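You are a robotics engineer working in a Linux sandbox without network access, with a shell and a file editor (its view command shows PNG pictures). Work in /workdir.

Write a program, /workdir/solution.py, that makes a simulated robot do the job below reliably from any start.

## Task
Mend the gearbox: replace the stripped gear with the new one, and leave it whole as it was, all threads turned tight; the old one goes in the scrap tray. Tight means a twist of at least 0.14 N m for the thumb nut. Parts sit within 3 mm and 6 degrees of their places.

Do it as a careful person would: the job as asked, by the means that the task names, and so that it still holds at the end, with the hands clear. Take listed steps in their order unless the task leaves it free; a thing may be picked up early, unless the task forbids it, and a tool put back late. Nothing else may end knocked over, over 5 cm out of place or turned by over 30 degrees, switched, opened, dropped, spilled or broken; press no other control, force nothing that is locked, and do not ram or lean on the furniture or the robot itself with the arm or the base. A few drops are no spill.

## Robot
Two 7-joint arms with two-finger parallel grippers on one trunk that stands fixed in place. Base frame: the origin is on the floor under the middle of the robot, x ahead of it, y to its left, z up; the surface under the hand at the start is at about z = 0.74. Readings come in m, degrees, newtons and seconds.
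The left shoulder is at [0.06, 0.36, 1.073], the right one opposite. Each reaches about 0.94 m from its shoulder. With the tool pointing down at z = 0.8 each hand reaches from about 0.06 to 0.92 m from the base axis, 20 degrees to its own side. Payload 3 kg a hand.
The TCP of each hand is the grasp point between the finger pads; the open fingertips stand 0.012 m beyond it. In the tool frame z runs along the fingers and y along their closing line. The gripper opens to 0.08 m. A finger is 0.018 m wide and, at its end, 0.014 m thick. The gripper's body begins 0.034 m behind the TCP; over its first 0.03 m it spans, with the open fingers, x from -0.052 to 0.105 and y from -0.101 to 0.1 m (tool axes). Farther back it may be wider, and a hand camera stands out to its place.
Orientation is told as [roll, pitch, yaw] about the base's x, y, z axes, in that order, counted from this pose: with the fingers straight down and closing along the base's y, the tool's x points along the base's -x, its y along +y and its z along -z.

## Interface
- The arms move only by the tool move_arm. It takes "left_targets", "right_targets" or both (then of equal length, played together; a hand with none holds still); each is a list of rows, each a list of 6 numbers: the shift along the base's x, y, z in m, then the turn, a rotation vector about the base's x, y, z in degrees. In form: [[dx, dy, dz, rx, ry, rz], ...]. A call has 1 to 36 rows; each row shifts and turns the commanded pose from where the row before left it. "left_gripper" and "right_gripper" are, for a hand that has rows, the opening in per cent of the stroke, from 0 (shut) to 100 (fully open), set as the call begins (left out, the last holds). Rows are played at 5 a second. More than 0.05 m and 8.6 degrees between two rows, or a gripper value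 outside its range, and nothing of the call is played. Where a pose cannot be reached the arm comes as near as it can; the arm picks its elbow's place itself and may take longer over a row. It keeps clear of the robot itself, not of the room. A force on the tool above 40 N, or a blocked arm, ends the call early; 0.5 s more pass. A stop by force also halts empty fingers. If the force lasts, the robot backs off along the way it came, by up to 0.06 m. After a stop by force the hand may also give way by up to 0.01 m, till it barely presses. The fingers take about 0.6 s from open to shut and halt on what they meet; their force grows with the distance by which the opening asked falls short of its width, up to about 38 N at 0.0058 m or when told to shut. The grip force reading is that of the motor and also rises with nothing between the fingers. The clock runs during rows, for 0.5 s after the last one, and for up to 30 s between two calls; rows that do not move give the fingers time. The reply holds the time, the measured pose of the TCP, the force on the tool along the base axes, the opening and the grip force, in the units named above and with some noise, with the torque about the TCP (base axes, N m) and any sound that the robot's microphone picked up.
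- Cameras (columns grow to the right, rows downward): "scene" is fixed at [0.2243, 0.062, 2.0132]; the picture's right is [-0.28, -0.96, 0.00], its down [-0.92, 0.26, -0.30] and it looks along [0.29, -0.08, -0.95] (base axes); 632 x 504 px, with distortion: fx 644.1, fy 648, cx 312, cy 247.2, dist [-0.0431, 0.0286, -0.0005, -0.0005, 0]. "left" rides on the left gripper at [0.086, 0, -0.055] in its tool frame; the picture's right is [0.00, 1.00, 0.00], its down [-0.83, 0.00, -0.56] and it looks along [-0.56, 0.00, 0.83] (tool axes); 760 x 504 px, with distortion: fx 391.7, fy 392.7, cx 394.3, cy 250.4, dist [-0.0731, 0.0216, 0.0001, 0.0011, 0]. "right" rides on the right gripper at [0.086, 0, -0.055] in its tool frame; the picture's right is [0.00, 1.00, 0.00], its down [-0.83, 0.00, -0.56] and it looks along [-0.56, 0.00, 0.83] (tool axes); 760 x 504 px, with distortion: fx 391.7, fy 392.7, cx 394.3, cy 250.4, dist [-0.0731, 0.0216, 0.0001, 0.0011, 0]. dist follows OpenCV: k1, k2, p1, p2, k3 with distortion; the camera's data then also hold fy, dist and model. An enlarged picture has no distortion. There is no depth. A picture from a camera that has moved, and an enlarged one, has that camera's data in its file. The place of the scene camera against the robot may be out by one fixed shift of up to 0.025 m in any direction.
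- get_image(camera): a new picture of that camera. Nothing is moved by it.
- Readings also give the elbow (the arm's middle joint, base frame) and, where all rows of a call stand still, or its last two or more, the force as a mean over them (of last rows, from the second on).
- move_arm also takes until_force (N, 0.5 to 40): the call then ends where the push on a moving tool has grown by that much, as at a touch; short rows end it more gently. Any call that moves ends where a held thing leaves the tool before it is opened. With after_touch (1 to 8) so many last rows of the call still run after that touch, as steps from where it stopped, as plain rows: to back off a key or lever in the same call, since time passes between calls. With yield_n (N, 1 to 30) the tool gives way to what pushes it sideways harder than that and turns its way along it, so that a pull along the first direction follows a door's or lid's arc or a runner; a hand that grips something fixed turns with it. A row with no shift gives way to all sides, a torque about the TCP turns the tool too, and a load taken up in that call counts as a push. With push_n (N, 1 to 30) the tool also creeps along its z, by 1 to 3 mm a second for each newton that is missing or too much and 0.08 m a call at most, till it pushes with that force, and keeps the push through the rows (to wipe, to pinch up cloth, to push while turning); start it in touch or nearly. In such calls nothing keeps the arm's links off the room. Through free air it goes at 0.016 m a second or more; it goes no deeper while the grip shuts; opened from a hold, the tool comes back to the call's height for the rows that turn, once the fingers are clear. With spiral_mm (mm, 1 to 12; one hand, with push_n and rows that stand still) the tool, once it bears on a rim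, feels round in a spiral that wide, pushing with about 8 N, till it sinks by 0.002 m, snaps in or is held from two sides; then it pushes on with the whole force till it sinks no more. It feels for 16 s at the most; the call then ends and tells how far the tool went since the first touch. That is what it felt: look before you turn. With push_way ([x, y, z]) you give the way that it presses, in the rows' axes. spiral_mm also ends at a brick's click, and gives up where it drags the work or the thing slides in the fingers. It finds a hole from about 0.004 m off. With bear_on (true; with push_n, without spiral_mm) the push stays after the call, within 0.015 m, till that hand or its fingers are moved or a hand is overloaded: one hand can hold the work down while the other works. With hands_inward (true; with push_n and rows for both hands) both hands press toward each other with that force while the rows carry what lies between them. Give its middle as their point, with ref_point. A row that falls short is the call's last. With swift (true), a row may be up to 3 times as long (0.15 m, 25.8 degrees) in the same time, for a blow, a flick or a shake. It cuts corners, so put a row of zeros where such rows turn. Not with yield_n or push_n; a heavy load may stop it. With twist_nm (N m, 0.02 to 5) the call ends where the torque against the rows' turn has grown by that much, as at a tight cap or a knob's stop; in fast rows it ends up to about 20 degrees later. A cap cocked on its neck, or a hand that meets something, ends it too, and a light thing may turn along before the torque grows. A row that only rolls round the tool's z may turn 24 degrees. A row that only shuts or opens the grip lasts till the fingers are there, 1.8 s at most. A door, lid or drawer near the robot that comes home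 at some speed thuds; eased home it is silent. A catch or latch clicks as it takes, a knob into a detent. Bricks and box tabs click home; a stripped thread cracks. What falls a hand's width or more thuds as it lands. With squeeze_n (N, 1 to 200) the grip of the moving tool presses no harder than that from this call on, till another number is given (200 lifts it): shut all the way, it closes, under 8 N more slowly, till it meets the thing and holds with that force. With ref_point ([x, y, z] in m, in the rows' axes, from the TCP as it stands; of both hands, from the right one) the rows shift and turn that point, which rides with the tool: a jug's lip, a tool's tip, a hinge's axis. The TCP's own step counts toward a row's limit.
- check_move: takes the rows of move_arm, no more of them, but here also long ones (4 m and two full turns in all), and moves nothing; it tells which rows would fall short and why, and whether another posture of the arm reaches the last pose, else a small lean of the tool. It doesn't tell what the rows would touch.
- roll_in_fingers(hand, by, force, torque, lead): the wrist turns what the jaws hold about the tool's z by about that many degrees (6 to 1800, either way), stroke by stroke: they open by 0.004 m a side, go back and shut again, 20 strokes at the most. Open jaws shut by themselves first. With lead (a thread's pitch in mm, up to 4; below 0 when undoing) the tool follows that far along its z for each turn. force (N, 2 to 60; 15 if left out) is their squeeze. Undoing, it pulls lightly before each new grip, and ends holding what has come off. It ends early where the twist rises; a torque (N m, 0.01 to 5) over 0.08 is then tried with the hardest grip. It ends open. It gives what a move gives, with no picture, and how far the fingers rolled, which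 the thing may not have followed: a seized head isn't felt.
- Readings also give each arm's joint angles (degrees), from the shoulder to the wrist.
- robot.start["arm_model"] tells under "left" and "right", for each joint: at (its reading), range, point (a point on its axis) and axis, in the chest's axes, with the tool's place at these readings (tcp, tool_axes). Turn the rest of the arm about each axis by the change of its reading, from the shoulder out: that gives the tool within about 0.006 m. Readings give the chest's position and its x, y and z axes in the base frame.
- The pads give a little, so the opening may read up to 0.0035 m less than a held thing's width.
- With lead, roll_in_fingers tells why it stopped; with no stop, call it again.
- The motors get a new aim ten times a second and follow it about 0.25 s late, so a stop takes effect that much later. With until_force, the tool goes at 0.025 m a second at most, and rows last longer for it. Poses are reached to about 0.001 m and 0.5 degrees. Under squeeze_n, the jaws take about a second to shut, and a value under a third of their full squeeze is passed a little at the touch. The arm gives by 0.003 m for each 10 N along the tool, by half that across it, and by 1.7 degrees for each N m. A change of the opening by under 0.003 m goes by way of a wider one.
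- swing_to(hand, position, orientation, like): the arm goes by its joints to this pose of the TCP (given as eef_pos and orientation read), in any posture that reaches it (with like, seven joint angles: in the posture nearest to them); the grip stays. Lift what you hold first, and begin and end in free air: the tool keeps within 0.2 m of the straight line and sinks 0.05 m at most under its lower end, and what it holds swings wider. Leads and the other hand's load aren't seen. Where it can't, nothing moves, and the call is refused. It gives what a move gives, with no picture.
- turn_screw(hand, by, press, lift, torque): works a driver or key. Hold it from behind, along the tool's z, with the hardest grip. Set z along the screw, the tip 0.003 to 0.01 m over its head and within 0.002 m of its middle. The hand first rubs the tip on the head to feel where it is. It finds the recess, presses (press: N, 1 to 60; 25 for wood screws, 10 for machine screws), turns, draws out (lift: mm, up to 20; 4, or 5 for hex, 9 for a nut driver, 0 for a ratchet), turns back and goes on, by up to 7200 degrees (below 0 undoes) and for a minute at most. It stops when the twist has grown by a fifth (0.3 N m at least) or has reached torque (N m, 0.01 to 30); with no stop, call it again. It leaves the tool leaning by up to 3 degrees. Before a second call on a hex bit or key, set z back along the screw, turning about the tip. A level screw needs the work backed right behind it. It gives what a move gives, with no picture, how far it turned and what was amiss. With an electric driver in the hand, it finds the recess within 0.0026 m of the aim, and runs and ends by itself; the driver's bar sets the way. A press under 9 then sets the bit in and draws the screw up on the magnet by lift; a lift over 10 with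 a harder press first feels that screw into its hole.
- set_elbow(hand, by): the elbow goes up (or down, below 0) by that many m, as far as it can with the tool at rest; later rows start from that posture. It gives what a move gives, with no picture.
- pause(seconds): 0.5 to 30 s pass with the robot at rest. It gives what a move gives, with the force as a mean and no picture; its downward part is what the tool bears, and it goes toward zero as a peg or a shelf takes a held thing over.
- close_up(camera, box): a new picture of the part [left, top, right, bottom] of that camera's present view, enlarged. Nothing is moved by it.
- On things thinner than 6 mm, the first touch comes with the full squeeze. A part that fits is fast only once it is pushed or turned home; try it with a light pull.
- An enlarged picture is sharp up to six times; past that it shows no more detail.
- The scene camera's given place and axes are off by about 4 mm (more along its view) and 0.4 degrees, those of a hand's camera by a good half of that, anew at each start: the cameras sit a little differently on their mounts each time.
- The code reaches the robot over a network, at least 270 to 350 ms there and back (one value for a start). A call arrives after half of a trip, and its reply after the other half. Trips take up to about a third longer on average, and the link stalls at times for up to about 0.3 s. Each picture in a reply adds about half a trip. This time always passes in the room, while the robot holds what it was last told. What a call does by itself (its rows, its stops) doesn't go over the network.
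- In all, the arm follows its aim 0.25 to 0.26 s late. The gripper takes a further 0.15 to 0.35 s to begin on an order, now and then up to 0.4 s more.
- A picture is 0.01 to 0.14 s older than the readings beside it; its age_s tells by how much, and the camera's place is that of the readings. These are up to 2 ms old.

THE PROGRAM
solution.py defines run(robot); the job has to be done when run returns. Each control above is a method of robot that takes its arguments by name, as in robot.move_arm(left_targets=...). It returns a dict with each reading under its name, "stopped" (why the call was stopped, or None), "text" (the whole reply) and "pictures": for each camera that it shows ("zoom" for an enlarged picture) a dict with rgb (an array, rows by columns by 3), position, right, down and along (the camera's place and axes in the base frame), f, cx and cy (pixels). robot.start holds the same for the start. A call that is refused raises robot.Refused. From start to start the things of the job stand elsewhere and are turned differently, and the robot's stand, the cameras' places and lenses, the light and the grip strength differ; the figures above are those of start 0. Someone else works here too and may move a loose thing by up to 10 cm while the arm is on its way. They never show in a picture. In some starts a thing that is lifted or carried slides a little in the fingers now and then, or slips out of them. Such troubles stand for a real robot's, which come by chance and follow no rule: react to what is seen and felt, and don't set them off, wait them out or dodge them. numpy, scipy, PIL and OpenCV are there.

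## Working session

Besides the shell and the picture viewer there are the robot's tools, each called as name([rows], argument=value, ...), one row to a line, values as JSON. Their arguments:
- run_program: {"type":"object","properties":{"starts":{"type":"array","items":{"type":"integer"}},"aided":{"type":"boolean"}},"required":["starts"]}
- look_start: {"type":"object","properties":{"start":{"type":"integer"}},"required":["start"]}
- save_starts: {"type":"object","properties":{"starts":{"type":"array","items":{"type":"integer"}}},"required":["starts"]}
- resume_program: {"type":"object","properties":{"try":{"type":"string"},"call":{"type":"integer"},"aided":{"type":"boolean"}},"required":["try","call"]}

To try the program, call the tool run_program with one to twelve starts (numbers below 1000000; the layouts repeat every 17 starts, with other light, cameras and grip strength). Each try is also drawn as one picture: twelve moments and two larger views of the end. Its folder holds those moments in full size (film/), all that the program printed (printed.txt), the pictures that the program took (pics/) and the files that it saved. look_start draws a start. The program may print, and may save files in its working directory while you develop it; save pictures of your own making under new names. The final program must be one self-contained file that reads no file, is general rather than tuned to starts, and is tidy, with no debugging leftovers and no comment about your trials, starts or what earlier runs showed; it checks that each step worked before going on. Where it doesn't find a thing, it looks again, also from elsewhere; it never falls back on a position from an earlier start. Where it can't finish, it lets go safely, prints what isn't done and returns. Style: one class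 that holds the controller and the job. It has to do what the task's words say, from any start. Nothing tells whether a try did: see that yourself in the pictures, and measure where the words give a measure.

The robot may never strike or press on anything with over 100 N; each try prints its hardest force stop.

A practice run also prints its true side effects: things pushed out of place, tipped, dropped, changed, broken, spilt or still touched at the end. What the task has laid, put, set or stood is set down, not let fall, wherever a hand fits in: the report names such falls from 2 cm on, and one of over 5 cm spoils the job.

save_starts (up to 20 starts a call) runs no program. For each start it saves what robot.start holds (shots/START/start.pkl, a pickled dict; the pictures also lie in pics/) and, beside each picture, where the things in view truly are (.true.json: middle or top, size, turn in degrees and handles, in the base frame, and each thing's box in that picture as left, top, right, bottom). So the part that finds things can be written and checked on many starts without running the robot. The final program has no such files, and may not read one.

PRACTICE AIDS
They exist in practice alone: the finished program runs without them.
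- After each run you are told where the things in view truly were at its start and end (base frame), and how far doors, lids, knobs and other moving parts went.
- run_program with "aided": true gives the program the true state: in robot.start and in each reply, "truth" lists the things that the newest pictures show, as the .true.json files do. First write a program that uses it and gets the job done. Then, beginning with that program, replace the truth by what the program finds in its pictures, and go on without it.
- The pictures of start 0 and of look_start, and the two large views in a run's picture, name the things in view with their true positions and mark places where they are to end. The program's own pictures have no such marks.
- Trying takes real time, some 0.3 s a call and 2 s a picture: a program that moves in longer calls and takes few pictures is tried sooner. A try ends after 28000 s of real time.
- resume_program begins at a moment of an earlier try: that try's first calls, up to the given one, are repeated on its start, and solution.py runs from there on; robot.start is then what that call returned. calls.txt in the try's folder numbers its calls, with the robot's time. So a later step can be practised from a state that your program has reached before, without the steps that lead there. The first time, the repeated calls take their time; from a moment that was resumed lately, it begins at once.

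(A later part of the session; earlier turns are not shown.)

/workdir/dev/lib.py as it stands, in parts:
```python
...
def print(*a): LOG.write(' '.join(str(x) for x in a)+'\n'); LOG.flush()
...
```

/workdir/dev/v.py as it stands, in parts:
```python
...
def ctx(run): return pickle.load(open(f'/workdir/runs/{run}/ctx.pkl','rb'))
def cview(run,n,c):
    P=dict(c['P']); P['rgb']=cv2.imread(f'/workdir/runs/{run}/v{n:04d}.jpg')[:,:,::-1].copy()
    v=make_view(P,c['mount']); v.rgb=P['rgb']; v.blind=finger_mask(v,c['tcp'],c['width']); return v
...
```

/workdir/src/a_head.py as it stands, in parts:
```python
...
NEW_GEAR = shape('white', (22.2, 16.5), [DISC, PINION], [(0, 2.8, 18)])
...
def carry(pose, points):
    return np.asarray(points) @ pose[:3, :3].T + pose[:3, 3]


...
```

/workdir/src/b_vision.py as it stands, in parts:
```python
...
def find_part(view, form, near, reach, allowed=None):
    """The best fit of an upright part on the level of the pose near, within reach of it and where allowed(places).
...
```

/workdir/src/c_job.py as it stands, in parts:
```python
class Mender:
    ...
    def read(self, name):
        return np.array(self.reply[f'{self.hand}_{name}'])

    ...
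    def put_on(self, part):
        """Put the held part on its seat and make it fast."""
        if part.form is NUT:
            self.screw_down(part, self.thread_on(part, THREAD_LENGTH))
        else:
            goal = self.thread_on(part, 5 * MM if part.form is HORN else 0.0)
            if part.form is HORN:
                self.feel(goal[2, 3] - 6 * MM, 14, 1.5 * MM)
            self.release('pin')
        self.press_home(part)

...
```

run_program(starts=[0,1,4,7,8,10,11,12,13,14,15,16], aided=true)

```text
start 0: the program ran to its end; ended at 1024 s after 534 calls; force stops 2, the hardest at 40 N; side effects: none; picture: runs/017_start0/film.png
truly, at the start (base frame, m): new gear middle [0.725, -0.149, 0.749], turned 80.0 degrees; blue gear middle [0.675, -0.001, 0.792], turned -103.0 degrees; output gear middle [0.668, -0.033, 0.81], turned -103.0 degrees; red bridge middle [0.675, -0.001, 0.81], turned -103.0 degrees; thumb nut middle [0.695, 0.089, 0.822], turned -103.0 degrees; thumb nut middle [0.655, -0.091, 0.822], turned -103.0 degrees; round horn middle [0.668, -0.033, 0.826], turned -103.0 degrees; stripped gear middle [0.682, 0.031, 0.781], turned -103.0 degrees; scrap tray top [0.531, 0.032, 0.744], turned 157.0 degrees; lithium cell middle [0.555, -0.375, 0.778], turned -103.0 degrees; lithium cell middle [0.516, -0.366, 0.778], turned -103.0 degrees; lithium cell middle [0.477, -0.357, 0.778], turned -103.0 degrees; lithium cell middle [0.544, -0.421, 0.778], turned -103.0 degrees; silver thumb nut middle [0.66, -0.387, 0.746], turned -103.0 degrees; lithium cell middle [0.438, -0.348, 0.778], turned -103.0 degrees; lithium cell middle [0.466, -0.404, 0.778], turned -103.0 degrees
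truly, at the end (base frame, m): new gear middle [0.682, 0.031, 0.781], turned 160.0 degrees; blue gear middle [0.675, -0.001, 0.792], turned -104.0 degrees; output gear middle [0.668, -0.033, 0.81], turned -99.0 degrees; red bridge middle [0.675, -0.001, 0.81], turned -103.0 degrees; thumb nut middle [0.695, 0.089, 0.822], turned 5.0 degrees; thumb nut middle [0.655, -0.091, 0.822], turned -129.0 degrees; round horn middle [0.668, -0.033, 0.826], turned -99.0 degrees; stripped gear middle [0.53, 0.03, 0.753], turned -87.0 degrees; scrap tray top [0.531, 0.032, 0.744], turned 157.0 degrees; lithium cell middle [0.466, -0.404, 0.778], turned -103.0 degrees; lithium cell middle [0.505, -0.413, 0.778], turned -103.0 degrees; lithium cell middle [0.427, -0.395, 0.778], turned -103.0 degrees; lithium cell middle [0.477, -0.357, 0.778], turned -103.0 degrees; lithium cell middle [0.544, -0.421, 0.778], turned -103.0 degrees; lithium cell middle [0.516, -0.366, 0.778], turned -103.0 degrees; lithium cell middle [0.438, -0.348, 0.778], turned -103.0 degrees
the new gear is not on its seat; trying again
the left hand did not arrive (stopped in row 2 (left hand): the held thing left the tool; the commanded pose is now the measured one); trying again
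The gearbox is mended.

start 1: the program ran to its end; ended at 1052 s after 520 calls; force stops 0; side effects: none; picture: runs/017_start1/film.png
truly, at the start (base frame, m): new gear middle [0.561, -0.188, 0.749], turned 82.0 degrees; blue gear middle [0.675, -0.101, 0.792], turned -103.0 degrees; output gear middle [0.668, -0.133, 0.81], turned -103.0 degrees; red bridge middle [0.675, -0.101, 0.81], turned -103.0 degrees; thumb nut middle [0.695, -0.011, 0.822], turned -103.0 degrees; thumb nut middle [0.655, -0.19, 0.822], turned -103.0 degrees; round horn middle [0.668, -0.133, 0.826], turned -103.0 degrees; stripped gear middle [0.682, -0.068, 0.781], turned -103.0 degrees; scrap tray top [0.744, 0.075, 0.744], turned 43.0 degrees; lithium cell middle [0.516, -0.466, 0.778], turned -103.0 degrees; lithium cell middle [0.555, -0.474, 0.778], turned -103.0 degrees; lithium cell middle [0.477, -0.457, 0.778], turned -103.0 degrees; lithium cell middle [0.505, -0.512, 0.778], turned -103.0 degrees; lithium cell middle [0.544, -0.521, 0.778], turned -103.0 degrees; lithium cell middle [0.466, -0.504, 0.778], turned -103.0 degrees; lithium cell middle [0.427, -0.495, 0.778], turned -103.0 degrees
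truly, at the end (base frame, m): new gear middle [0.682, -0.068, 0.781], turned 5.0 degrees; spacer sleeve middle [0.682, -0.069, 0.796], turned -70.0 degrees; blue gear middle [0.675, -0.101, 0.792], turned -80.0 degrees; output gear middle [0.668, -0.133, 0.81], turned -101.0 degrees; red bridge middle [0.675, -0.1, 0.81], turned -103.0 degrees; thumb nut middle [0.695, -0.011, 0.822], turned -77.0 degrees; thumb nut middle [0.655, -0.19, 0.822], turned 0.0 degrees; round horn middle [0.668, -0.133, 0.826], turned -103.0 degrees; stripped gear middle [0.742, 0.071, 0.753], turned -83.0 degrees; scrap tray top [0.744, 0.075, 0.744], turned 43.0 degrees; lithium cell middle [0.477, -0.457, 0.778], turned -103.0 degrees; lithium cell middle [0.438, -0.448, 0.778], turned -103.0 degrees; lithium cell middle [0.516, -0.466, 0.778], turned -103.0 degrees; lithium cell middle [0.466, -0.504, 0.778], turned -103.0 degrees; lithium cell middle [0.555, -0.474, 0.778], turned -103.0 degrees; lithium cell middle [0.427, -0.495, 0.778], turned -103.0 degrees
the blue gear is not on its seat; trying again
The gearbox is mended.

start 4: the program ran to its end; ended at 1019 s after 490 calls; force stops 0; side effects: none; picture: runs/017_start4/film.png
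truly, at the start (base frame, m): new gear middle [0.774, -0.191, 0.749], turned -65.0 degrees; blue gear middle [0.725, -0.051, 0.792], turned -103.0 degrees; output gear middle [0.718, -0.083, 0.81], turned -103.0 degrees; red bridge middle [0.725, -0.051, 0.81], turned -103.0 degrees; thumb nut middle [0.745, 0.039, 0.822], turned -103.0 degrees; thumb nut middle [0.705, -0.14, 0.822], turned -103.0 degrees; round horn middle [0.718, -0.083, 0.826], turned -103.0 degrees; stripped gear middle [0.732, -0.018, 0.781], turned -103.0 degrees; scrap tray top [0.585, -0.052, 0.744], turned -148.0 degrees; lithium cell middle [0.527, -0.407, 0.778], turned -103.0 degrees; lithium cell middle [0.488, -0.398, 0.778], turned -103.0 degrees; lithium cell middle [0.566, -0.416, 0.778], turned -103.0 degrees; lithium cell middle [0.605, -0.424, 0.778], turned -103.0 degrees; lithium cell middle [0.516, -0.454, 0.778], turned -103.0 degrees; lithium cell middle [0.477, -0.445, 0.778], turned -103.0 degrees; lithium cell middle [0.555, -0.462, 0.778], turned -103.0 degrees
truly, at the end (base frame, m): new gear middle [0.732, -0.018, 0.781], turned -94.0 degrees; blue gear middle [0.725, -0.051, 0.792], turned -113.0 degrees; output gear middle [0.718, -0.083, 0.81], turned -112.0 degrees; red bridge middle [0.725, -0.05, 0.81], turned -103.0 degrees; thumb nut middle [0.745, 0.039, 0.822], turned -4.0 degrees; thumb nut middle [0.705, -0.14, 0.822], turned 24.0 degrees; round horn middle [0.718, -0.083, 0.826], turned -102.0 degrees; stripped gear middle [0.586, -0.046, 0.753], turned -92.0 degrees; scrap tray top [0.585, -0.052, 0.744], turned -148.0 degrees; lithium cell middle [0.488, -0.398, 0.778], turned -103.0 degrees; lithium cell middle [0.477, -0.445, 0.778], turned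 -103.0 degrees; lithium cell middle [0.527, -0.407, 0.778], turned -103.0 degrees; lithium cell middle [0.516, -0.454, 0.778], turned -103.0 degrees; lithium cell middle [0.566, -0.416, 0.778], turned -103.0 degrees; lithium cell middle [0.555, -0.462, 0.778], turned -103.0 degrees; lithium cell middle [0.605, -0.424, 0.778], turned -103.0 degrees
the sleeve slipped out of the fingers; trying again
The gearbox is mended.

start 7: the program ran to its end; ended at 983 s after 487 calls; force stops 0; side effects: none; picture: runs/017_start7/film.png
truly, at the start (base frame, m): new gear middle [0.525, -0.169, 0.749], turned -29.0 degrees; blue gear middle [0.625, -0.101, 0.792], turned -103.0 degrees; output gear middle [0.618, -0.133, 0.81], turned -103.0 degrees; red bridge middle [0.625, -0.101, 0.81], turned -103.0 degrees; thumb nut middle [0.645, -0.011, 0.822], turned -103.0 degrees; thumb nut middle [0.605, -0.19, 0.822], turned -103.0 degrees; round horn middle [0.618, -0.133, 0.826], turned -103.0 degrees; stripped gear middle [0.632, -0.068, 0.781], turned -103.0 degrees; scrap tray top [0.557, 0.099, 0.744], turned -103.0 degrees; motor driver module middle [0.57, 0.305, 0.76], turned -13.0 degrees; scrap tray middle [0.557, 0.099, 0.751], turned -103.0 degrees; red fuse middle [0.63, 0.292, 0.758], turned -13.0 degrees; lithium cell middle [0.505, -0.474, 0.778], turned -103.0 degrees; radio module middle [0.582, 0.358, 0.761], turned -103.0 degrees; lithium cell middle [0.466, -0.466, 0.778], turned -103.0 degrees; regulator module middle [0.642, 0.344, 0.76], turned 77.0 degrees
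truly, at the end (base frame, m): new gear middle [0.632, -0.069, 0.781], turned -34.0 degrees; blue gear middle [0.625, -0.1, 0.792], turned -104.0 degrees; output gear middle [0.618, -0.133, 0.81], turned -103.0 degrees; red bridge middle [0.625, -0.101, 0.81], turned -103.0 degrees; thumb nut middle [0.645, -0.011, 0.822], turned -8.0 degrees; thumb nut middle [0.605, -0.19, 0.822], turned -14.0 degrees; round horn middle [0.618, -0.133, 0.826], turned -104.0 degrees; stripped gear middle [0.557, 0.103, 0.753], turned -73.0 degrees; scrap tray top [0.557, 0.099, 0.744], turned -103.0 degrees; lithium cell middle [0.466, -0.466, 0.778], turned -103.0 degrees; lithium cell middle [0.505, -0.474, 0.778], turned -103.0 degrees; lithium cell middle [0.427, -0.457, 0.778], turned -103.0 degrees; lithium cell middle [0.455, -0.512, 0.778], turned -103.0 degrees; lithium cell middle [0.388, -0.448, 0.778], turned -103.0 degrees; lithium cell middle [0.494, -0.521, 0.778], turned -103.0 degrees; lithium cell middle [0.416, -0.504, 0.778], turned -103.0 degrees
the new gear is no longer under the hand; trying again
The gearbox is mended.

start 8: the program ran to its end; ended at 1312 s after 474 calls; force stops 0; side effects: none; picture: runs/017_start8/film.png
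truly, at the start (base frame, m): new gear middle [0.583, -0.127, 0.749], turned -117.0 degrees; blue gear middle [0.675, 0.049, 0.792], turned -103.0 degrees; output gear middle [0.668, 0.017, 0.81], turned -103.0 degrees; red bridge middle [0.675, 0.049, 0.81], turned -103.0 degrees; thumb nut middle [0.695, 0.139, 0.822], turned -103.0 degrees; thumb nut middle [0.655, -0.04, 0.822], turned -103.0 degrees; round horn middle [0.668, 0.017, 0.826], turned -103.0 degrees; stripped gear middle [0.682, 0.082, 0.781], turned -103.0 degrees; scrap tray top [0.513, 0.019, 0.744], turned -6.0 degrees; lithium cell middle [0.555, -0.324, 0.778], turned -103.0 degrees; lithium cell middle [0.544, -0.371, 0.778], turned -103.0 degrees; lithium cell middle [0.516, -0.316, 0.778], turned -103.0 degrees; lithium cell middle [0.505, -0.362, 0.778], turned -103.0 degrees; lithium cell middle [0.477, -0.307, 0.778], turned -103.0 degrees; silver thumb nut middle [0.66, -0.337, 0.746], turned -103.0 degrees; lithium cell middle [0.466, -0.354, 0.778], turned -103.0 degrees
truly, at the end (base frame, m): new gear middle [0.682, 0.081, 0.781], turned -123.0 degrees; blue gear middle [0.675, 0.049, 0.792], turned 56.0 degrees; output gear middle [0.667, 0.017, 0.81], turned -103.0 degrees; red bridge middle [0.675, 0.049, 0.81], turned -103.0 degrees; thumb nut middle [0.695, 0.139, 0.822], turned 28.0 degrees; thumb nut middle [0.655, -0.04, 0.822], turned 10.0 degrees; round horn middle [0.667, 0.017, 0.826], turned -103.0 degrees; stripped gear middle [0.512, 0.017, 0.753], turned -94.0 degrees; scrap tray top [0.513, 0.019, 0.744], turned -6.0 degrees; lithium cell middle [0.505, -0.362, 0.778], turned -103.0 degrees; lithium cell middle [0.466, -0.354, 0.778], turned -103.0 degrees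; lithium cell middle [0.544, -0.371, 0.778], turned -103.0 degrees; lithium cell middle [0.427, -0.345, 0.778], turned -103.0 degrees; lithium cell middle [0.516, -0.316, 0.778], turned -103.0 degrees; lithium cell middle [0.477, -0.307, 0.778], turned -103.0 degrees; lithium cell middle [0.555, -0.324, 0.778], turned -103.0 degrees
The gearbox is mended.

start 10: the program ran to its end; ended at 1022 s after 494 calls; force stops 0; side effects: none; picture: runs/017_start10/film.png
truly, at the start (base frame, m): new gear middle [0.631, -0.252, 0.749], turned -132.0 degrees; spacer sleeve middle [0.732, -0.068, 0.796], turned -103.0 degrees; blue gear middle [0.725, -0.101, 0.792], turned -103.0 degrees; output gear middle [0.718, -0.133, 0.81], turned -103.0 degrees; red bridge middle [0.725, -0.101, 0.81], turned -103.0 degrees; thumb nut middle [0.745, -0.011, 0.822], turned -103.0 degrees; thumb nut middle [0.705, -0.19, 0.822], turned -103.0 degrees; round horn middle [0.718, -0.133, 0.826], turned -103.0 degrees; stripped gear middle [0.732, -0.068, 0.781], turned -103.0 degrees; scrap tray top [0.769, 0.083, 0.744], turned -2.0 degrees; lithium cell middle [0.488, -0.448, 0.778], turned -103.0 degrees; motor driver module middle [0.67, 0.305, 0.76], turned -13.0 degrees; scrap tray middle [0.769, 0.083, 0.751], turned -2.0 degrees; lithium cell middle [0.527, -0.457, 0.778], turned -103.0 degrees; lithium cell middle [0.477, -0.495, 0.778], turned -103.0 degrees; lithium cell middle [0.566, -0.466, 0.778], turned -103.0 degrees
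truly, at the end (base frame, m): new gear middle [0.732, -0.068, 0.781], turned -112.0 degrees; spacer sleeve middle [0.732, -0.068, 0.796], turned -106.0 degrees; blue gear middle [0.725, -0.1, 0.792], turned -102.0 degrees; output gear middle [0.718, -0.133, 0.81], turned -102.0 degrees; red bridge middle [0.725, -0.1, 0.81], turned -102.0 degrees; thumb nut middle [0.745, -0.011, 0.822], turned -55.0 degrees; thumb nut middle [0.705, -0.19, 0.822], turned 13.0 degrees; round horn middle [0.718, -0.133, 0.826], turned -102.0 degrees; stripped gear middle [0.767, 0.079, 0.753], turned -74.0 degrees; scrap tray top [0.769, 0.083, 0.744], turned -2.0 degrees; lithium cell middle [0.488, -0.448, 0.778], turned -103.0 degrees; lithium cell middle [0.527, -0.457, 0.778], turned -103.0 degrees; lithium cell middle [0.477, -0.495, 0.778], turned -103.0 degrees; lithium cell middle [0.516, -0.504, 0.778], turned -103.0 degrees; lithium cell middle [0.566, -0.466, 0.778], turned -103.0 degrees; lithium cell middle [0.555, -0.512, 0.778], turned -103.0 degrees
the sleeve is not on its seat; trying again
The gearbox is mended.

start 11: the program ran to its end; ended at 900 s after 433 calls; force stops 0; side effects: none; picture: runs/017_start11/film.png
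truly, at the start (base frame, m): new gear middle [0.599, -0.136, 0.749], turned -155.0 degrees; blue gear middle [0.675, 0.049, 0.792], turned -103.0 degrees; output gear middle [0.668, 0.017, 0.81], turned -103.0 degrees; red bridge middle [0.675, 0.049, 0.81], turned -103.0 degrees; thumb nut middle [0.695, 0.139, 0.822], turned -103.0 degrees; thumb nut middle [0.655, -0.04, 0.822], turned -103.0 degrees; round horn middle [0.668, 0.017, 0.826], turned -103.0 degrees; stripped gear middle [0.682, 0.082, 0.781], turned -103.0 degrees; scrap tray top [0.629, 0.211, 0.744], turned -176.0 degrees; scrap tray middle [0.629, 0.211, 0.751], turned -176.0 degrees; lithium cell middle [0.555, -0.324, 0.778], turned -103.0 degrees; lithium cell middle [0.516, -0.316, 0.778], turned -103.0 degrees; lithium cell middle [0.544, -0.371, 0.778], turned -103.0 degrees; lithium cell middle [0.505, -0.362, 0.778], turned -103.0 degrees; lithium cell middle [0.477, -0.307, 0.778], turned -103.0 degrees; silver thumb nut middle [0.66, -0.337, 0.746], turned -103.0 degrees
truly, at the end (base frame, m): new gear middle [0.682, 0.082, 0.781], turned -169.0 degrees; blue gear middle [0.675, 0.049, 0.792], turned -113.0 degrees; output gear middle [0.668, 0.017, 0.81], turned -83.0 degrees; red bridge middle [0.674, 0.049, 0.81], turned -102.0 degrees; thumb nut middle [0.695, 0.139, 0.822], turned 14.0 degrees; thumb nut middle [0.655, -0.04, 0.822], turned 15.0 degrees; round horn middle [0.668, 0.017, 0.826], turned -103.0 degrees; stripped gear middle [0.628, 0.206, 0.753], turned -73.0 degrees; scrap tray top [0.629, 0.211, 0.744], turned -176.0 degrees; lithium cell middle [0.505, -0.362, 0.778], turned -103.0 degrees; lithium cell middle [0.466, -0.354, 0.778], turned -103.0 degrees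; lithium cell middle [0.544, -0.371, 0.778], turned -103.0 degrees; lithium cell middle [0.427, -0.345, 0.778], turned -103.0 degrees; lithium cell middle [0.516, -0.316, 0.778], turned -103.0 degrees; lithium cell middle [0.477, -0.307, 0.778], turned -103.0 degrees; lithium cell middle [0.555, -0.324, 0.778], turned -103.0 degrees
The gearbox is mended.

start 12: the program did not end by itself; ended at 56 s after 32 calls; force stops 0; side effects: none; picture: runs/017_start12/film.png
truly, at the start (base frame, m): new gear middle [0.58, -0.104, 0.749], turned 70.0 degrees; blue gear middle [0.675, -0.101, 0.792], turned -103.0 degrees; output gear middle [0.668, -0.133, 0.81], turned -103.0 degrees; red bridge middle [0.675, -0.101, 0.81], turned -103.0 degrees; thumb nut middle [0.695, -0.011, 0.822], turned -103.0 degrees; thumb nut middle [0.655, -0.191, 0.822], turned -103.0 degrees; round horn middle [0.668, -0.133, 0.826], turned -103.0 degrees; stripped gear middle [0.682, -0.069, 0.781], turned -103.0 degrees; scrap tray top [0.64, 0.071, 0.744], turned -118.0 degrees; motor driver module middle [0.62, 0.305, 0.76], turned -13.0 degrees; lithium cell middle [0.555, -0.475, 0.778], turned -103.0 degrees; lithium cell middle [0.516, -0.466, 0.778], turned -103.0 degrees; red fuse middle [0.68, 0.292, 0.758], turned -13.0 degrees; lithium cell middle [0.477, -0.457, 0.778], turned -103.0 degrees; radio module middle [0.632, 0.358, 0.761], turned -103.0 degrees; lithium cell middle [0.544, -0.521, 0.778], turned -103.0 degrees
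truly, at the end (base frame, m): new gear middle [0.58, -0.104, 0.749], turned 70.0 degrees; blue gear middle [0.675, -0.101, 0.792], turned -103.0 degrees; output gear middle [0.668, -0.133, 0.81], turned -103.0 degrees; red bridge middle [0.675, -0.101, 0.81], turned -103.0 degrees; thumb nut middle [0.695, -0.011, 0.822], turned -103.0 degrees; thumb nut middle [0.655, -0.191, 0.822], turned -103.0 degrees; round horn middle [0.668, -0.133, 0.826], turned -103.0 degrees; stripped gear middle [0.682, -0.069, 0.781], turned -103.0 degrees; scrap tray top [0.64, 0.071, 0.744], turned -118.0 degrees; scrap tray middle [0.64, 0.071, 0.751], turned -118.0 degrees; terminal plug middle [0.644, 0.411, 0.759], turned -103.0 degrees; radio module middle [0.632, 0.358, 0.761], turned -103.0 degrees; blue fuse middle [0.655, 0.463, 0.758], turned -103.0 degrees; motor driver module middle [0.62, 0.305, 0.76], turned -13.0 degrees; lithium cell middle [0.555, -0.475, 0.778], turned -103.0 degrees; lithium cell middle [0.516, -0.466, 0.778], turned -103.0 degrees

start 13: the program ran to its end; ended at 1256 s after 460 calls; force stops 0; side effects: none; picture: runs/017_start13/film.png
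truly, at the start (base frame, m): new gear middle [0.621, -0.057, 0.749], turned 150.0 degrees; blue gear middle [0.725, -0.001, 0.792], turned -103.0 degrees; output gear middle [0.718, -0.033, 0.81], turned -103.0 degrees; red bridge middle [0.725, -0.001, 0.81], turned -103.0 degrees; thumb nut middle [0.745, 0.089, 0.822], turned -103.0 degrees; thumb nut middle [0.705, -0.09, 0.822], turned -103.0 degrees; round horn middle [0.718, -0.033, 0.826], turned -103.0 degrees; stripped gear middle [0.732, 0.032, 0.781], turned -103.0 degrees; scrap tray top [0.697, 0.176, 0.744], turned -20.0 degrees; lithium cell middle [0.488, -0.348, 0.778], turned -103.0 degrees; lithium cell middle [0.527, -0.357, 0.778], turned -103.0 degrees; lithium cell middle [0.566, -0.366, 0.778], turned -103.0 degrees; lithium cell middle [0.605, -0.374, 0.778], turned -103.0 degrees; lithium cell middle [0.477, -0.395, 0.778], turned -103.0 degrees; lithium cell middle [0.516, -0.404, 0.778], turned -103.0 degrees; lithium cell middle [0.555, -0.412, 0.778], turned -103.0 degrees
truly, at the end (base frame, m): new gear middle [0.732, 0.032, 0.781], turned 69.0 degrees; blue gear middle [0.725, -0.001, 0.792], turned -103.0 degrees; output gear middle [0.718, -0.033, 0.81], turned -112.0 degrees; red bridge middle [0.725, 0.0, 0.81], turned -102.0 degrees; thumb nut middle [0.745, 0.089, 0.822], turned 62.0 degrees; thumb nut middle [0.705, -0.09, 0.822], turned 20.0 degrees; round horn middle [0.718, -0.033, 0.826], turned -103.0 degrees; stripped gear middle [0.698, 0.171, 0.753], turned -73.0 degrees; scrap tray top [0.697, 0.176, 0.744], turned -20.0 degrees; lithium cell middle [0.477, -0.395, 0.778], turned -103.0 degrees; lithium cell middle [0.516, -0.404, 0.778], turned -103.0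 degrees; lithium cell middle [0.488, -0.348, 0.778], turned -103.0 degrees; lithium cell middle [0.555, -0.412, 0.778], turned -103.0 degrees; lithium cell middle [0.527, -0.357, 0.778], turned -103.0 degrees; lithium cell middle [0.566, -0.366, 0.778], turned -103.0 degrees; lithium cell middle [0.594, -0.421, 0.778], turned -103.0 degrees
the left nut slipped out of the fingers; trying again
The gearbox is mended.

start 14: the program ran to its end; ended at 1291 s after 476 calls; force stops 0; side effects: none; picture: runs/017_start14/film.png
truly, at the start (base frame, m): new gear middle [0.785, -0.112, 0.749], turned -84.0 degrees; blue gear middle [0.725, -0.001, 0.792], turned -103.0 degrees; output gear middle [0.718, -0.033, 0.81], turned -103.0 degrees; red bridge middle [0.725, -0.001, 0.81], turned -103.0 degrees; thumb nut middle [0.745, 0.089, 0.822], turned -103.0 degrees; thumb nut middle [0.705, -0.091, 0.822], turned -103.0 degrees; round horn middle [0.718, -0.033, 0.826], turned -103.0 degrees; stripped gear middle [0.732, 0.031, 0.781], turned -103.0 degrees; scrap tray top [0.617, 0.028, 0.744], turned -78.0 degrees; lithium cell middle [0.605, -0.375, 0.778], turned -103.0 degrees; lithium cell middle [0.566, -0.366, 0.778], turned -103.0 degrees; lithium cell middle [0.527, -0.357, 0.778], turned -103.0 degrees; lithium cell middle [0.594, -0.421, 0.778], turned -103.0 degrees; lithium cell middle [0.555, -0.413, 0.778], turned -103.0 degrees; lithium cell middle [0.488, -0.348, 0.778], turned -103.0 degrees; lithium cell middle [0.516, -0.404, 0.778], turned -103.0 degrees
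truly, at the end (base frame, m): new gear middle [0.732, 0.031, 0.781], turned -131.0 degrees; blue gear middle [0.725, -0.001, 0.792], turned -103.0 degrees; output gear middle [0.718, -0.033, 0.81], turned -92.0 degrees; red bridge middle [0.725, 0.0, 0.81], turned -103.0 degrees; thumb nut middle [0.745, 0.089, 0.822], turned -6.0 degrees; thumb nut middle [0.705, -0.091, 0.822], turned -59.0 degrees; round horn middle [0.718, -0.033, 0.826], turned -102.0 degrees; stripped gear middle [0.616, 0.024, 0.753], turned -43.0 degrees; scrap tray top [0.617, 0.028, 0.744], turned -78.0 degrees; lithium cell middle [0.477, -0.395, 0.778], turned -103.0 degrees; lithium cell middle [0.516, -0.404, 0.778], turned -103.0 degrees; lithium cell middle [0.488, -0.348, 0.778], turned -103.0 degrees; lithium cell middle [0.555, -0.413, 0.778], turned -103.0 degrees; lithium cell middle [0.527, -0.357, 0.778], turned -103.0 degrees; lithium cell middle [0.566, -0.366, 0.778], turned -103.0 degrees; lithium cell middle [0.594, -0.421, 0.778], turned -103.0 degrees
The gearbox is mended.

start 15: the program ran to its end; ended at 746 s after 385 calls; force stops 0; side effects: none; picture: runs/017_start15/film.png
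truly, at the start (base frame, m): new gear middle [0.594, -0.117, 0.749], turned 169.0 degrees; blue gear middle [0.725, -0.051, 0.792], turned -103.0 degrees; output gear middle [0.718, -0.083, 0.81], turned -103.0 degrees; red bridge middle [0.725, -0.051, 0.81], turned -103.0 degrees; thumb nut middle [0.745, 0.039, 0.822], turned -103.0 degrees; thumb nut middle [0.705, -0.141, 0.822], turned -103.0 degrees; round horn middle [0.718, -0.083, 0.826], turned -103.0 degrees; stripped gear middle [0.732, -0.019, 0.781], turned -103.0 degrees; scrap tray top [0.609, 0.035, 0.744], turned -159.0 degrees; scrap tray middle [0.609, 0.035, 0.751], turned -159.0 degrees; lithium cell middle [0.488, -0.398, 0.778], turned -103.0 degrees; lithium cell middle [0.527, -0.407, 0.778], turned -103.0 degrees; lithium cell middle [0.566, -0.416, 0.778], turned -103.0 degrees; lithium cell middle [0.605, -0.425, 0.778], turned -103.0 degrees; lithium cell middle [0.477, -0.445, 0.778], turned -103.0 degrees; lithium cell middle [0.516, -0.454, 0.778], turned -103.0 degrees
truly, at the end (base frame, m): new gear middle [0.732, -0.019, 0.781], turned 130.0 degrees; blue gear middle [0.725, -0.051, 0.792], turned -103.0 degrees; output gear middle [0.718, -0.083, 0.81], turned -98.0 degrees; red bridge middle [0.725, -0.051, 0.81], turned -103.0 degrees; thumb nut middle [0.713, 0.096, 0.746], turned -67.0 degrees; thumb nut middle [0.638, -0.207, 0.746], turned -176.0 degrees; round horn middle [0.734, -0.237, 0.746], turned -103.0 degrees; stripped gear middle [0.61, 0.04, 0.753], turned -83.0 degrees; scrap tray top [0.609, 0.035, 0.744], turned -159.0 degrees; lithium cell middle [0.488, -0.398, 0.778], turned -103.0 degrees; lithium cell middle [0.477, -0.445, 0.778], turned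 -103.0 degrees; lithium cell middle [0.527, -0.407, 0.778], turned -103.0 degrees; lithium cell middle [0.516, -0.454, 0.778], turned -103.0 degrees; lithium cell middle [0.566, -0.416, 0.778], turned -103.0 degrees; lithium cell middle [0.555, -0.463, 0.778], turned -103.0 degrees; lithium cell middle [0.605, -0.425, 0.778], turned -103.0 degrees
the left nut slipped out of the fingers; trying again
the fingers met something on their way down; trying again
the fingers met something on their way down; trying again
the fingers met something on their way down; trying again
the fingers met something on their way down; trying again
the fingers met something on their way down; trying again
the fingers met something on their way down; trying again
the fingers met something on their way down; trying again
Stopped: the fingers met something on their way down. Not done: left nut to the seat, right nut to the seat, horn to the seat

start 16: the program ran to its end; ended at 1032 s after 513 calls; force stops 0; side effects: none; picture: runs/017_start16/film.png
truly, at the start (base frame, m): new gear middle [0.611, -0.114, 0.749], turned 119.0 degrees; spacer sleeve middle [0.732, 0.032, 0.796], turned -103.0 degrees; blue gear middle [0.725, -0.001, 0.792], turned -103.0 degrees; output gear middle [0.718, -0.033, 0.81], turned -103.0 degrees; red bridge middle [0.725, -0.001, 0.81], turned -103.0 degrees; thumb nut middle [0.745, 0.089, 0.822], turned -103.0 degrees; thumb nut middle [0.705, -0.09, 0.822], turned -103.0 degrees; round horn middle [0.718, -0.033, 0.826], turned -103.0 degrees; stripped gear middle [0.732, 0.032, 0.781], turned -103.0 degrees; scrap tray top [0.657, 0.199, 0.744], turned -103.0 degrees; lithium cell middle [0.605, -0.374, 0.778],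 turned -103.0 degrees; lithium cell middle [0.566, -0.366, 0.778], turned -103.0 degrees; lithium cell middle [0.527, -0.357, 0.778], turned -103.0 degrees; lithium cell middle [0.594, -0.421, 0.778], turned -103.0 degrees; lithium cell middle [0.555, -0.412, 0.778], turned -103.0 degrees; lithium cell middle [0.488, -0.348, 0.778], turned -103.0 degrees
truly, at the end (base frame, m): new gear middle [0.732, 0.031, 0.781], turned 142.0 degrees; blue gear middle [0.725, 0.0, 0.792], turned 88.0 degrees; output gear middle [0.718, -0.033, 0.81], turned -101.0 degrees; red bridge middle [0.725, 0.0, 0.81], turned -103.0 degrees; thumb nut middle [0.745, 0.089, 0.822], turned 5.0 degrees; thumb nut middle [0.705, -0.09, 0.822], turned 25.0 degrees; round horn middle [0.718, -0.033, 0.826], turned -102.0 degrees; stripped gear middle [0.656, 0.197, 0.753], turned -73.0 degrees; scrap tray top [0.657, 0.199, 0.744], turned -103.0 degrees; lithium cell middle [0.477, -0.395, 0.778], turned -103.0 degrees; lithium cell middle [0.516, -0.404, 0.778], turned -103.0 degrees; lithium cell middle [0.555, -0.412, 0.778], turned -103.0 degrees; lithium cell middle [0.488, -0.348, 0.778], turned -103.0 degrees; lithium cell middle [0.527, -0.357, 0.778], turned -103.0 degrees; lithium cell middle [0.566, -0.366, 0.778], turned -103.0 degrees; lithium cell middle [0.594, -0.421, 0.778], turned -103.0 degrees
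The gearbox is mended.
```

```bash
cd /workdir/runs; tail -5 017_start12/log.txt | cut -c1-200; cat 017_start12/printed.txt | tail; ls 017_start12; tail -3 017_start12/calls.txt; grep -h '^press_home' 017*/log.txt | sed 's/press_home //' | sort | awk '{k=$1" "(NF>2?$2:""); a[k]=a[k]" "$NF} END{for(k in a) print k":"a[k]}'; grep -h '^slide' 017*/log.txt | sed 's/slide //' | sort | awk '{k=$1" "(NF>2?$2:""); a[k]=a[k]" "$NF} END{for(k in a) print k":"a[k]}'; grep -h cpu 017*/log.txt | tr '\n' ' '
```

```text
  29 look ['calibrate'] offset [-0.41  1.05 -0.8 ]
  30 53.7 r11 gripper=100 [ 85.9  -5.3 170.1] y166.7 j-125 F[0 0 0] T0.02 w79.9 g0 
  31 55.0 r0 seconds=0.5 [ 85.9  -5.3 170.3] y166.5 j-125 F[ 1  0 -1] T0.02 w79.9 g0 
  32 look ['calibrate'] offset [-0.32  1.   -0.65]
calibrated right [-1.27  1.72 -4.28] [ 674.41 -100.    741.3 ] -102.54 [0.06 0.04 0.14 0.19 0.16 0.06 0.2  0.27 0.2  0.47 0.24 0.31 0.13]
calls.txt
ctx.pkl
film
film.png
log.txt
pics
printed.txt
solution.py
v0004.jpg
v0007.jpg
v0010.jpg
v0013.jpg
v0016.jpg
v0020.jpg
v0023.jpg
v0026.jpg
v0029.jpg
v0032.jpg
30 53.7 s move_arm
31 55.0 s pause
32 55.4 s get_image
new gear: -0.01 -0.17 -0.17 -0.25 -0.26 -0.34 -0.41 0.36 0.68 0.72 1.01 5.33
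left nut: -0.06 -0.16 -0.54 -0.96 0.23 0.36 1.07 1.08 1.86 1.88
horn : -0.26 -0.27 -0.35 -1.21 0.11 0.12 0.26 0.45 0.97 0.98 1.31
blue gear: -0.01 -0.39 -0.42 -0.51 -1.19 -1.35 0.16 0.37 0.68 1.26 1.28 5.89
right nut: -0.05 -0.96 0.37 0.51 0.61 0.65 0.74 0.82 1.43 1.61
output gear: -0.15 -1.16 0.06 0.07 0.16 0.19 0.26 0.53 0.77 1.36 1.48
bridge : -0.03 -0.09 -0.76 -0.99 0.01 0.36 0.39 0.57 0.78 0.96 1.28
sleeve : -0.54 0.24 0.26 0.44 0.68 0.71 0.79 0.93 1.17 1.38 1.81 2.01
new gear: -0.25 -0.50 -0.50 0.00 0.00 0.00 0.25 0.25 0.50 1.25 1.50 4.75
left nut: -0.50 -0.75 -1.25 -1.50 0.00 0.00 0.25 0.25 0.50 1.50
horn : -0.25 -0.50 -1.00 0.00 0.25 0.50 0.75 0.75 1.00 1.00 1.25
blue gear: -0.50 -0.50 -0.50 -2.00 0.00 0.25 0.50 0.50 0.75 1.00 1.00 4.75
right nut: -0.25 -0.25 -0.50 -0.75 0.00 0.00 0.00 0.50 0.50 1.25
output gear: -0.50 -0.75 -0.75 -1.00 -1.00 -1.00 -1.25 -1.25 -1.75 -2.25 0.50
bridge : -0.25 -0.75 -0.75 0.00 0.00 0.25 0.25 0.75 1.00 1.50 4.00
sleeve : -0.25 -0.25 -0.25 -0.50 -0.50 0.00 0.50 0.50 0.75 0.75 1.50 1.75
cpu 39.10 cpu 40.69 cpu 38.42 cpu 38.04 cpu 41.76 cpu 40.15 cpu 35.56 cpu 39.86 cpu 41.62 cpu 36.41 cpu 41.13 
```

```bash
cd /workdir && free -m | head -2; cat > dev/t10.py <<'E'
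exec(open('/workdir/dev/v.py').read())
import resource
run='017_start12'; C=ctx(run)
box=list(C.values())[-1]['box']
for n,c in C.items():
    v=cview(run,n,c); t=time.time()
    ok=lambda p:(np.abs(carry(np.linalg.inv(box),p)[:,1]+.04)<.18)
    pose,merit=find_part(v,NEW_GEAR,box,0.36,ok)
    print(n,pose[:2,3],round(merit,2),round(time.time()-t,1),resource.getrusage(0).ru_maxrss//1024,'MB')
E
python dev/t10.py; for s in 0 1 10 15 13 4; do echo "## $s"; grep -v '^steady\|look \|# \|seconds=' runs/017_start$s/log.txt | grep -B7 -A1 'TROUBLE' | head -${N:-22} | cut -c1-150; done
```

```text
               total        used        free      shared  buff/cache   available
Mem:            3987         379        3547          13         304        3608
4 [ 0.58 -0.11] 0.57 1.9 366 MB
7 [ 0.58 -0.11] 0.44 0.7 366 MB
10 [ 0.58 -0.11] 0.39 1.0 366 MB
13 [ 0.58 -0.1 ] 0.77 1.1 366 MB
16 [ 0.58 -0.1 ] 0.64 0.9 366 MB
20 [ 0.58 -0.1 ] 0.7 1.9 419 MB
23 [ 0.58 -0.1 ] 0.55 0.7 419 MB
26 [ 0.58 -0.1 ] 0.5 0.9 419 MB
29 [ 0.58 -0.11] 0.86 1.2 419 MB
32 [ 0.58 -0.11] 0.88 1.1 419 MB
## 0
thread_on new gear 0 0.23 [-0.01 -0.6 ]
  228 486.2 r1 gripper=38.1 [-31.1  -1.   54.2] y77.4 j-28 F[-1 -1  0] T0.03 w30.7 g0 
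  229 487.2 r1  [-32.7   1.9  68.3] y77.3 j-28 F[0 1 1] T-0.01 w30.7 g0 
  230 489.0 r2 gripper=10 [-32.8   1.5  68.6] y77.4 j-28 F[ 1 -2  1] T0.01 w7.6 g1 
  231 490.5 r6 until=4 [-32.7   1.4  67.3] y77.3 j-28 F[ 0 -1 -1] T0.01 w7.2 g0 row 3 (right hand): F changed by as much as was asked; the commanded p
press_home new gear 5.33
  232 492.0 r3  [-34.1  -1.2 140.5] y77.3 j-29 F[-1  1  0] T0.01 w7.3 g0 
TROUBLE the new gear is not on its seat
  233 493.4 r1 gripper=21.6 [-34.1  -1.1 140.5] y77.3 j-29 F[0 0 1] T0.04 w17.1 g0 
--
  504 977.0 l9 until=14 [33.2 -0.2 93.8] y7.0 j46 F[ 0 -5 11] T0.02 w32.7 g29  heard: snap
  505 978.8 l1 gripper=59.1 [33.2 -0.4 93.8] y7.0 j46 F[0 0 0] T0.0 w47.6 g0 
  506 980.0 l2  [ 33.1  -0.5 103.8] y7.0 j46 F[-1  0  0] T0.0 w47.6 g0 
  507 981.8 l2 gripper=2.5 [ 33.2  -0.4 104.1] y7.0 j46 F[-1  0  0] T-0.02 w31.7 g27 
  508 983.2 l3 until=14 [ 32.8   0.7 103.7] y7.0 j46 F[ 0 -1  6] T-0.01 w31.7 g27 
press_home horn -0.27
  509 984.6 l2  [ 30.8   0.9 130.5] y7.0 j45 F[1 0 0] T0.04 w16.7 g0 row 2 (left hand): the held thing left the tool; the commanded pose is now the me
TROUBLE the left hand did not arrive (stopped in row 2 (left hand): the held thing left the tool; the commanded pose is now the measured one)
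  510 985.8 l1 gripper=33.4 [ 30.3   0.7 129.9] y7.0 j45 F[ 1  0 -1] T-0.01 w26.7 g0 
## 1
thread_on blue gear 1 0.09 [0.33 0.22]
  293 625.8 r1 gripper=38.1 [ 0.3  0.3 63.8] y77.1 j-36 F[-1 -1  0] T0.0 w30.9 g0 
  294 627.0 r2  [-0.2  0.6 82.1] y77.1 j-37 F[ 0 -1  0] T-0.02 w30.9 g0 
  295 629.1 r2 gripper=10 [-0.3  0.6 82. ] y77.1 j-37 F[ 0 -1  0] T0.0 w7.6 g0 
  296 630.6 r6 until=4 [-0.6  1.7 80.9] y77.1 j-37 F[ 0 -1  0] T0.0 w7.7 g0 row 3 (right hand): F changed by as much as was asked; the commanded pose 
press_home blue gear 5.89
  297 632.2 r3  [  0.7   0.7 140.9] y77.1 j-39 F[0 1 0] T0.0 w7.6 g0 
TROUBLE the blue gear is not on its seat
  298 633.4 r1 gripper=22 [  0.4   0.5 140.9] y77.1 j-39 F[0 1 0] T-0.02 w17.4 g0 
## 10
thread_on sleeve 0 0.16 [0.51 0.16]
  243 550.1 r1 gripper=32 [-32.4   0.8  63.4] y77.1 j-47 F[0 0 0] T0.0 w26.0 g0 
  244 551.4 r2  [-32.2  -0.6  81.6] y77.1 j-47 F[1 0 0] T0.03 w26.0 g0 
  245 553.5 r2 gripper=10 [-32.2  -0.3  82. ] y77.1 j-47 F[-1  0  0] T0.02 w7.3 g0 
  246 555.5 r7 until=4 [-32.3   0.4  76.4] y77.1 j-47 F[0 1 1] T0.0 w7.3 g0 row 6 (right hand): F changed by as much as was asked; the commanded pose 
press_home sleeve 2.01
  247 557.1 r3  [-32.    0.8 139.5] y77.1 j-47 F[-1  0  0] T0.0 w7.3 g0 
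TROUBLE the sleeve is not on its seat
  248 558.4 r1 gripper=21.6 [-32.2   0.7 139.5] y77.1 j-47 F[-1  0 -1] T-0.03 w17.3 g0 
## 15
  132 298.0 l1 squeeze=38 gripper=0 [-91.3   0.5  91.5] y147.5 j-169 F[1 0 0] T-0.01 w20.7 g33 
  133 301.5 l13  [-91.2  -0.4  92.1] y75.5 j99 F[3 2 0] T-0.04 w20.7 g33 
  134 302.5 l1 squeeze=30 gripper=0 [-91.2  -0.4  92.1] y75.5 j99 F[3 2 1] T0.02 w20.7 g33 
  135 304.3 l5 until=5 [-92.8   1.  100.1] y75.3 j99 F[ 0 -1  0] T-0.01 w20.7 g34 
spot left nut [-158.73  -59.68   17.86] -72.59 0.23
convey [-93,1,108] [-134,-37,105] [-159,-60,59]
  136 310.3 l21  [-153.4  -55.1   66.7] y-62.2 j-29 F[-1  0  0] T0.02 w0.1 g26 row 21 (left hand): the held thing left the tool; the commanded pose is
TROUBLE the left nut slipped out of the fingers
  137 311.7 l1 gripper=12.6 [-153.2  -55.8   66.4] y-61.9 j-28 F[ 0 -1  0] T0.01 w10.0 g0 
--
  139 315.0 l2 gripper=100 [-174.7  -68.   140.7] y-73.0 j-42 F[ 0  0 -1] T0.02 w80.0 g0 
locate left nut 0 0.01 0.39 [ 6.23 -9.4 ]
locate left nut 0 0.13 0.91 [  8.02 -14.28]
  142 319.2 l6 gripper=43.2 [-140.6  -45.4   33.7] y-62.6 j-29 F[ 0 -1  0] T0.01 w34.2 g0 
refine left nut 0.86 [-0.01 -0.32]
  145 322.4 l2  [-140.   -42.8   34.1] y-62.6 j-29 F[0 1 0] T0.02 w34.2 g0 
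  146 323.8 l5 until=4 [-140.1  -42.4   31.8] y-62.6 j-29 F[0 1 1] T0.0 w34.2 g0 row 3 (left hand): F changed by as much as was asked; the commanded p
TROUBLE the fingers met something on their way down
  147 325.0 l1 gripper=55.2 [-140.2  -42.3   31.8] y-62.6 j-29 F[0 0 0] T0.01 w44.6 g0 
--
  326 661.6 r14  [ 412.  -157.1  284.8] y-0.1 j-12 F[0 0 0] T0.03 w8.9 g0 
  327 665.7 l12 gripper=100 [-161.5  -60.   139.1] y-62.5 j-32 F[0 0 1] T0.0 w79.7 g0 
## 13
  128 347.6 l1 squeeze=38 gripper=0 [-91.4   0.4  90.8] y149.1 j-169 F[ 0 -1 -1] T-0.02 w20.3 g39 
  129 351.7 l13  [-91.1  -0.   91.1] y77.4 j98 F[ 1 -3  1] T0.01 w20.3 g39 
  130 353.5 l1 squeeze=30 gripper=0 [-91.1  -0.   91.1] y77.4 j98 F[ 2 -3 -1] T-0.03 w20.3 g39 
  131 356.2 l6 until=5 [-92.3   0.4  99.1] y77.0 j99 F[ 0  0 -1] T-0.03 w20.3 g39 
spot left nut [-250.46   29.99   15.97] -42.75 0.30
convey [-92,0,107] [-130,31,98] [-170,35,59] [-210,35,59] [-250,30,50] [-250,30,50]
  132 363.2 l17  [-250.7   30.3   50.2] y-42.7 j-25 F[ 0 -1  0] T0.0 w0.9 g0 row 17 (left hand): the held thing left the tool; the commanded pose is n
TROUBLE the left nut slipped out of the fingers
  133 365.4 l1 gripper=13.6 [-250.7   30.3   50.1] y-42.8 j-25 F[-1  0  0] T0.02 w10.9 g0 
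## 4
  234 523.5 r5 gripper=32 [190.4  60.   34.8] y66.9 j-39 F[-2 -1 -1] T0.01 w30.1 g0 
refine sleeve 0.66 [-0.22 -0.33]
  237 526.7 r2  [189.9  60.6  33.9] y67.8 j-41 F[ 0 -1 -1] T-0.01 w25.1 g0 
  238 528.5 r5 until=4 [189.6  60.5  14.3] y67.8 j-40 F[0 1 0] T-0.04 w25.1 g0 
  239 530.6 r1 squeeze=30 gripper=0 [189.5  60.6  14.5] y67.8 j-40 F[0 0 2] T0.04 w10.9 g24 
convey [190,61,54] [150,60,59] [110,63,59] [70,65,59] [30,65,59] [-10,62,61] [-35,30,101] [-33,0,101]
  240 535.1 r17  [-35.   19.8 100.9] y77.4 j-39 F[ 0 -1  1] T0.01 w0.3 g33 row 17 (right hand): the held thing left the tool; the commanded pose is no
TROUBLE the sleeve slipped out of the fingers
  241 536.6 r1 gripper=12.9 [-35.9  20.  100.8] y77.4 j-39 F[0 0 0] T0.01 w10.1 g0 
```

```bash
cd /workdir && for s in 0 1 4 7; do grep -B8 'press_home horn' runs/017_start$s/log.txt | cut -c1-130| head -9; done; grep -A14 'TROUBLE the sleeve' runs/017_start4/log.txt | grep 'locate\|refine'; grep -B3 -A3 "limit at 40" runs/017_start0/log.txt | cut -c1-150
```

```text
  502 972.6 l2  [ 32.6  -0.2 107.4] y7.0 j46 F[0 0 0] T-0.02 w32.7 g29 
  503 974.4 l4 until=5 [ 33.1   0.3 100.1] y7.0 j46 F[-1 -1 -1] T0.03 w32.7 g29 row 4 (left hand): F changed by as much as was ask
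thread_on horn 0 6.63 [ 0.52 -0.18]
  504 977.0 l9 until=14 [33.2 -0.2 93.8] y7.0 j46 F[ 0 -5 11] T0.02 w32.7 g29  heard: snap
  505 978.8 l1 gripper=59.1 [33.2 -0.4 93.8] y7.0 j46 F[0 0 0] T0.0 w47.6 g0 
  506 980.0 l2  [ 33.1  -0.5 103.8] y7.0 j46 F[-1  0  0] T0.0 w47.6 g0 
  507 981.8 l2 gripper=2.5 [ 33.2  -0.4 104.1] y7.0 j46 F[-1  0  0] T-0.02 w31.7 g27 
  508 983.2 l3 until=14 [ 32.8   0.7 103.7] y7.0 j46 F[ 0 -1  6] T-0.01 w31.7 g27 
press_home horn -0.27
  512 1036.5 r2  [ 32.4  -0.7 105.6] y85.3 j-49 F[-1  0  0] T0.03 w32.7 g30 
  513 1038.3 r4 until=5 [33.3  0.4 94.4] y85.3 j-49 F[-3 -1  1] T0.02 w32.7 g30 
thread_on horn 0 1.14 [ 0.19 -0.79]
  514 1040.2 r5 until=14 [32.8  0.1 93. ] y85.3 j-49 F[-2  1  6] T-0.01 w32.7 g30  heard: snap
  515 1042.1 r1 gripper=59.1 [32.8  0.1 93. ] y85.2 j-49 F[ 0 -1  0] T-0.02 w47.6 g0 
  516 1043.4 r2  [ 34.5   0.8 106.7] y85.3 j-49 F[0 0 0] T0.0 w47.6 g0 
  517 1046.1 r2 gripper=2.5 [ 34.4   0.7 106.6] y85.2 j-49 F[0 0 0] T-0.03 w3.5 g0 
  518 1047.8 r4 until=14 [ 32.5   0.4 102.8] y85.2 j-49 F[1 1 5] T0.03 w3.6 g0 
press_home horn -1.21
  482 999.6 r2  [ 33.9   0.3 108.2] y77.8 j-40 F[ 1  0 -1] T-0.02 w33.5 g23 
  483 1001.2 r4 until=5 [34.   0.3 95.3] y77.8 j-39 F[ 1  0 -1] T0.01 w33.5 g23 
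thread_on horn 0 1.01 [ 0.13 -0.75]
  484 1003.0 r5 until=14 [33.3  0.5 93.6] y77.8 j-39 F[ 1 -2  8] T0.02 w33.5 g23  heard: snap
  485 1004.9 r1 gripper=59.1 [33.4  0.3 93.5] y77.8 j-39 F[0 0 0] T0.03 w47.4 g0 
  486 1006.2 r2  [ 34.   -0.5 105.8] y77.4 j-39 F[ 0  1 -1] T0.02 w47.4 g0 
  487 1011.4 r2 gripper=2.5 [ 33.6  -0.6 106.2] y77.5 j-39 F[0 0 0] T0.01 w10.3 g0 
  488 1014.0 r4 until=14 [ 33.5  -0.6 104.3] y77.4 j-39 F[1 0 0] T-0.01 w2.9 g0 row 4 (right hand): F changed by as much as was as
press_home horn 0.26
  479 965.9 r2  [ 32.4  -0.8 106.4] y56.9 j-20 F[0 0 0] T0.01 w32.8 g28 
  480 967.6 r4 until=5 [33.6 -0.3 95.3] y56.9 j-19 F[-1  0  0] T0.02 w32.8 g28 
thread_on horn 0 2.34 [-0.47 -0.77]
  481 969.7 r6 until=14 [32.5  0.3 92.3] y56.9 j-19 F[ 2 -2 10] T0.03 w32.7 g28  heard: snap
  482 971.6 r1 gripper=59.1 [32.6  0.3 92.3] y56.9 j-19 F[0 0 0] T0.02 w47.6 g0 
  483 972.8 r2  [ 32.9  -0.6 105.2] y56.8 j-20 F[-1  0  0] T-0.02 w47.6 g0 
  484 976.3 r2 gripper=2.5 [ 32.8  -0.3 105.3] y56.9 j-20 F[0 0 0] T-0.02 w1.8 g0 
  485 978.0 r4 until=14 [ 32.8   0.  103.7] y56.9 j-20 F[2 0 8] T-0.01 w1.8 g0 
press_home horn -0.26
  245 look ['locate'] offset [ 0.99  0.37 -0.75]
locate sleeve 0 0.01 0.00 [0. 0.]
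locate sleeve 0 0.13 0.70 [ 36.04 -43.22]
refine sleeve 0.41 [ 0.59 -0.22]
spot left nut [-150.75  -60.05   17.8 ] -72.73 0.25
convey [-93,0,109] [-129,-35,107] [-151,-60,59]
  133 299.6 l21  [-149.9  -59.7   60.1] y-72.4 j-34 F[ 0 -1  0] T0.01 w20.2 g38 
  134 304.6 l22 until=2.5 [-150.4  -59.6   12.8] y-72.4 j-33 F[0 0 0] T-0.01 w20.2 g38 row 22 (left hand): F passed its limit at 40 N (the readings ar
lay left nut -1.50
  135 305.8 l1 gripper=43.2 [-150.4  -59.5   12.8] y-72.5 j-33 F[ 1 -1  1] T0.03 w34.3 g0 
  136 307.8 l6  [-151.7  -60.   141.2] y-72.4 j-38 F[1 0 0] T-0.01 w34.3 g0 
--
  464 907.3 l1 squeeze=38 gripper=0 [91.5  0.4 90.2] y40.6 j83 F[-1 -3  0] T0.01 w21.2 g38 
  465 910.5 l12 twist=0.15 [91.6 -0.2 89.5] y128.1 j-173 F[-4 -4  2] T-0.01 w21.2 g38 
  466 912.3 l1 gripper=40.8 [91.6 -0.2 89.6] y128.0 j-173 F[0 0 0] T-0.04 w33.3 g0 
  467 914.4 l12  [92.6  0.6 89.1] y-136.2 j-82 F[-1  1  0] T-0.02 w33.3 g0 row 6 (left hand): F passed its limit at 40 N (the readings are from after 
steady [-0.45  0.87  2.37] 0.00 0
  468 915.8 l1 squeeze=38 gripper=0 [92.1  0.1 89.2] y-136.3 j-82 F[-2 -4  1] T0.0 w20.9 g38 
  469 918.1 l5 twist=0.15 [92.3  0.2 89.1] y116.6 j-184 F[-1 -1  3] T-0.01 w20.9 g38 
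```

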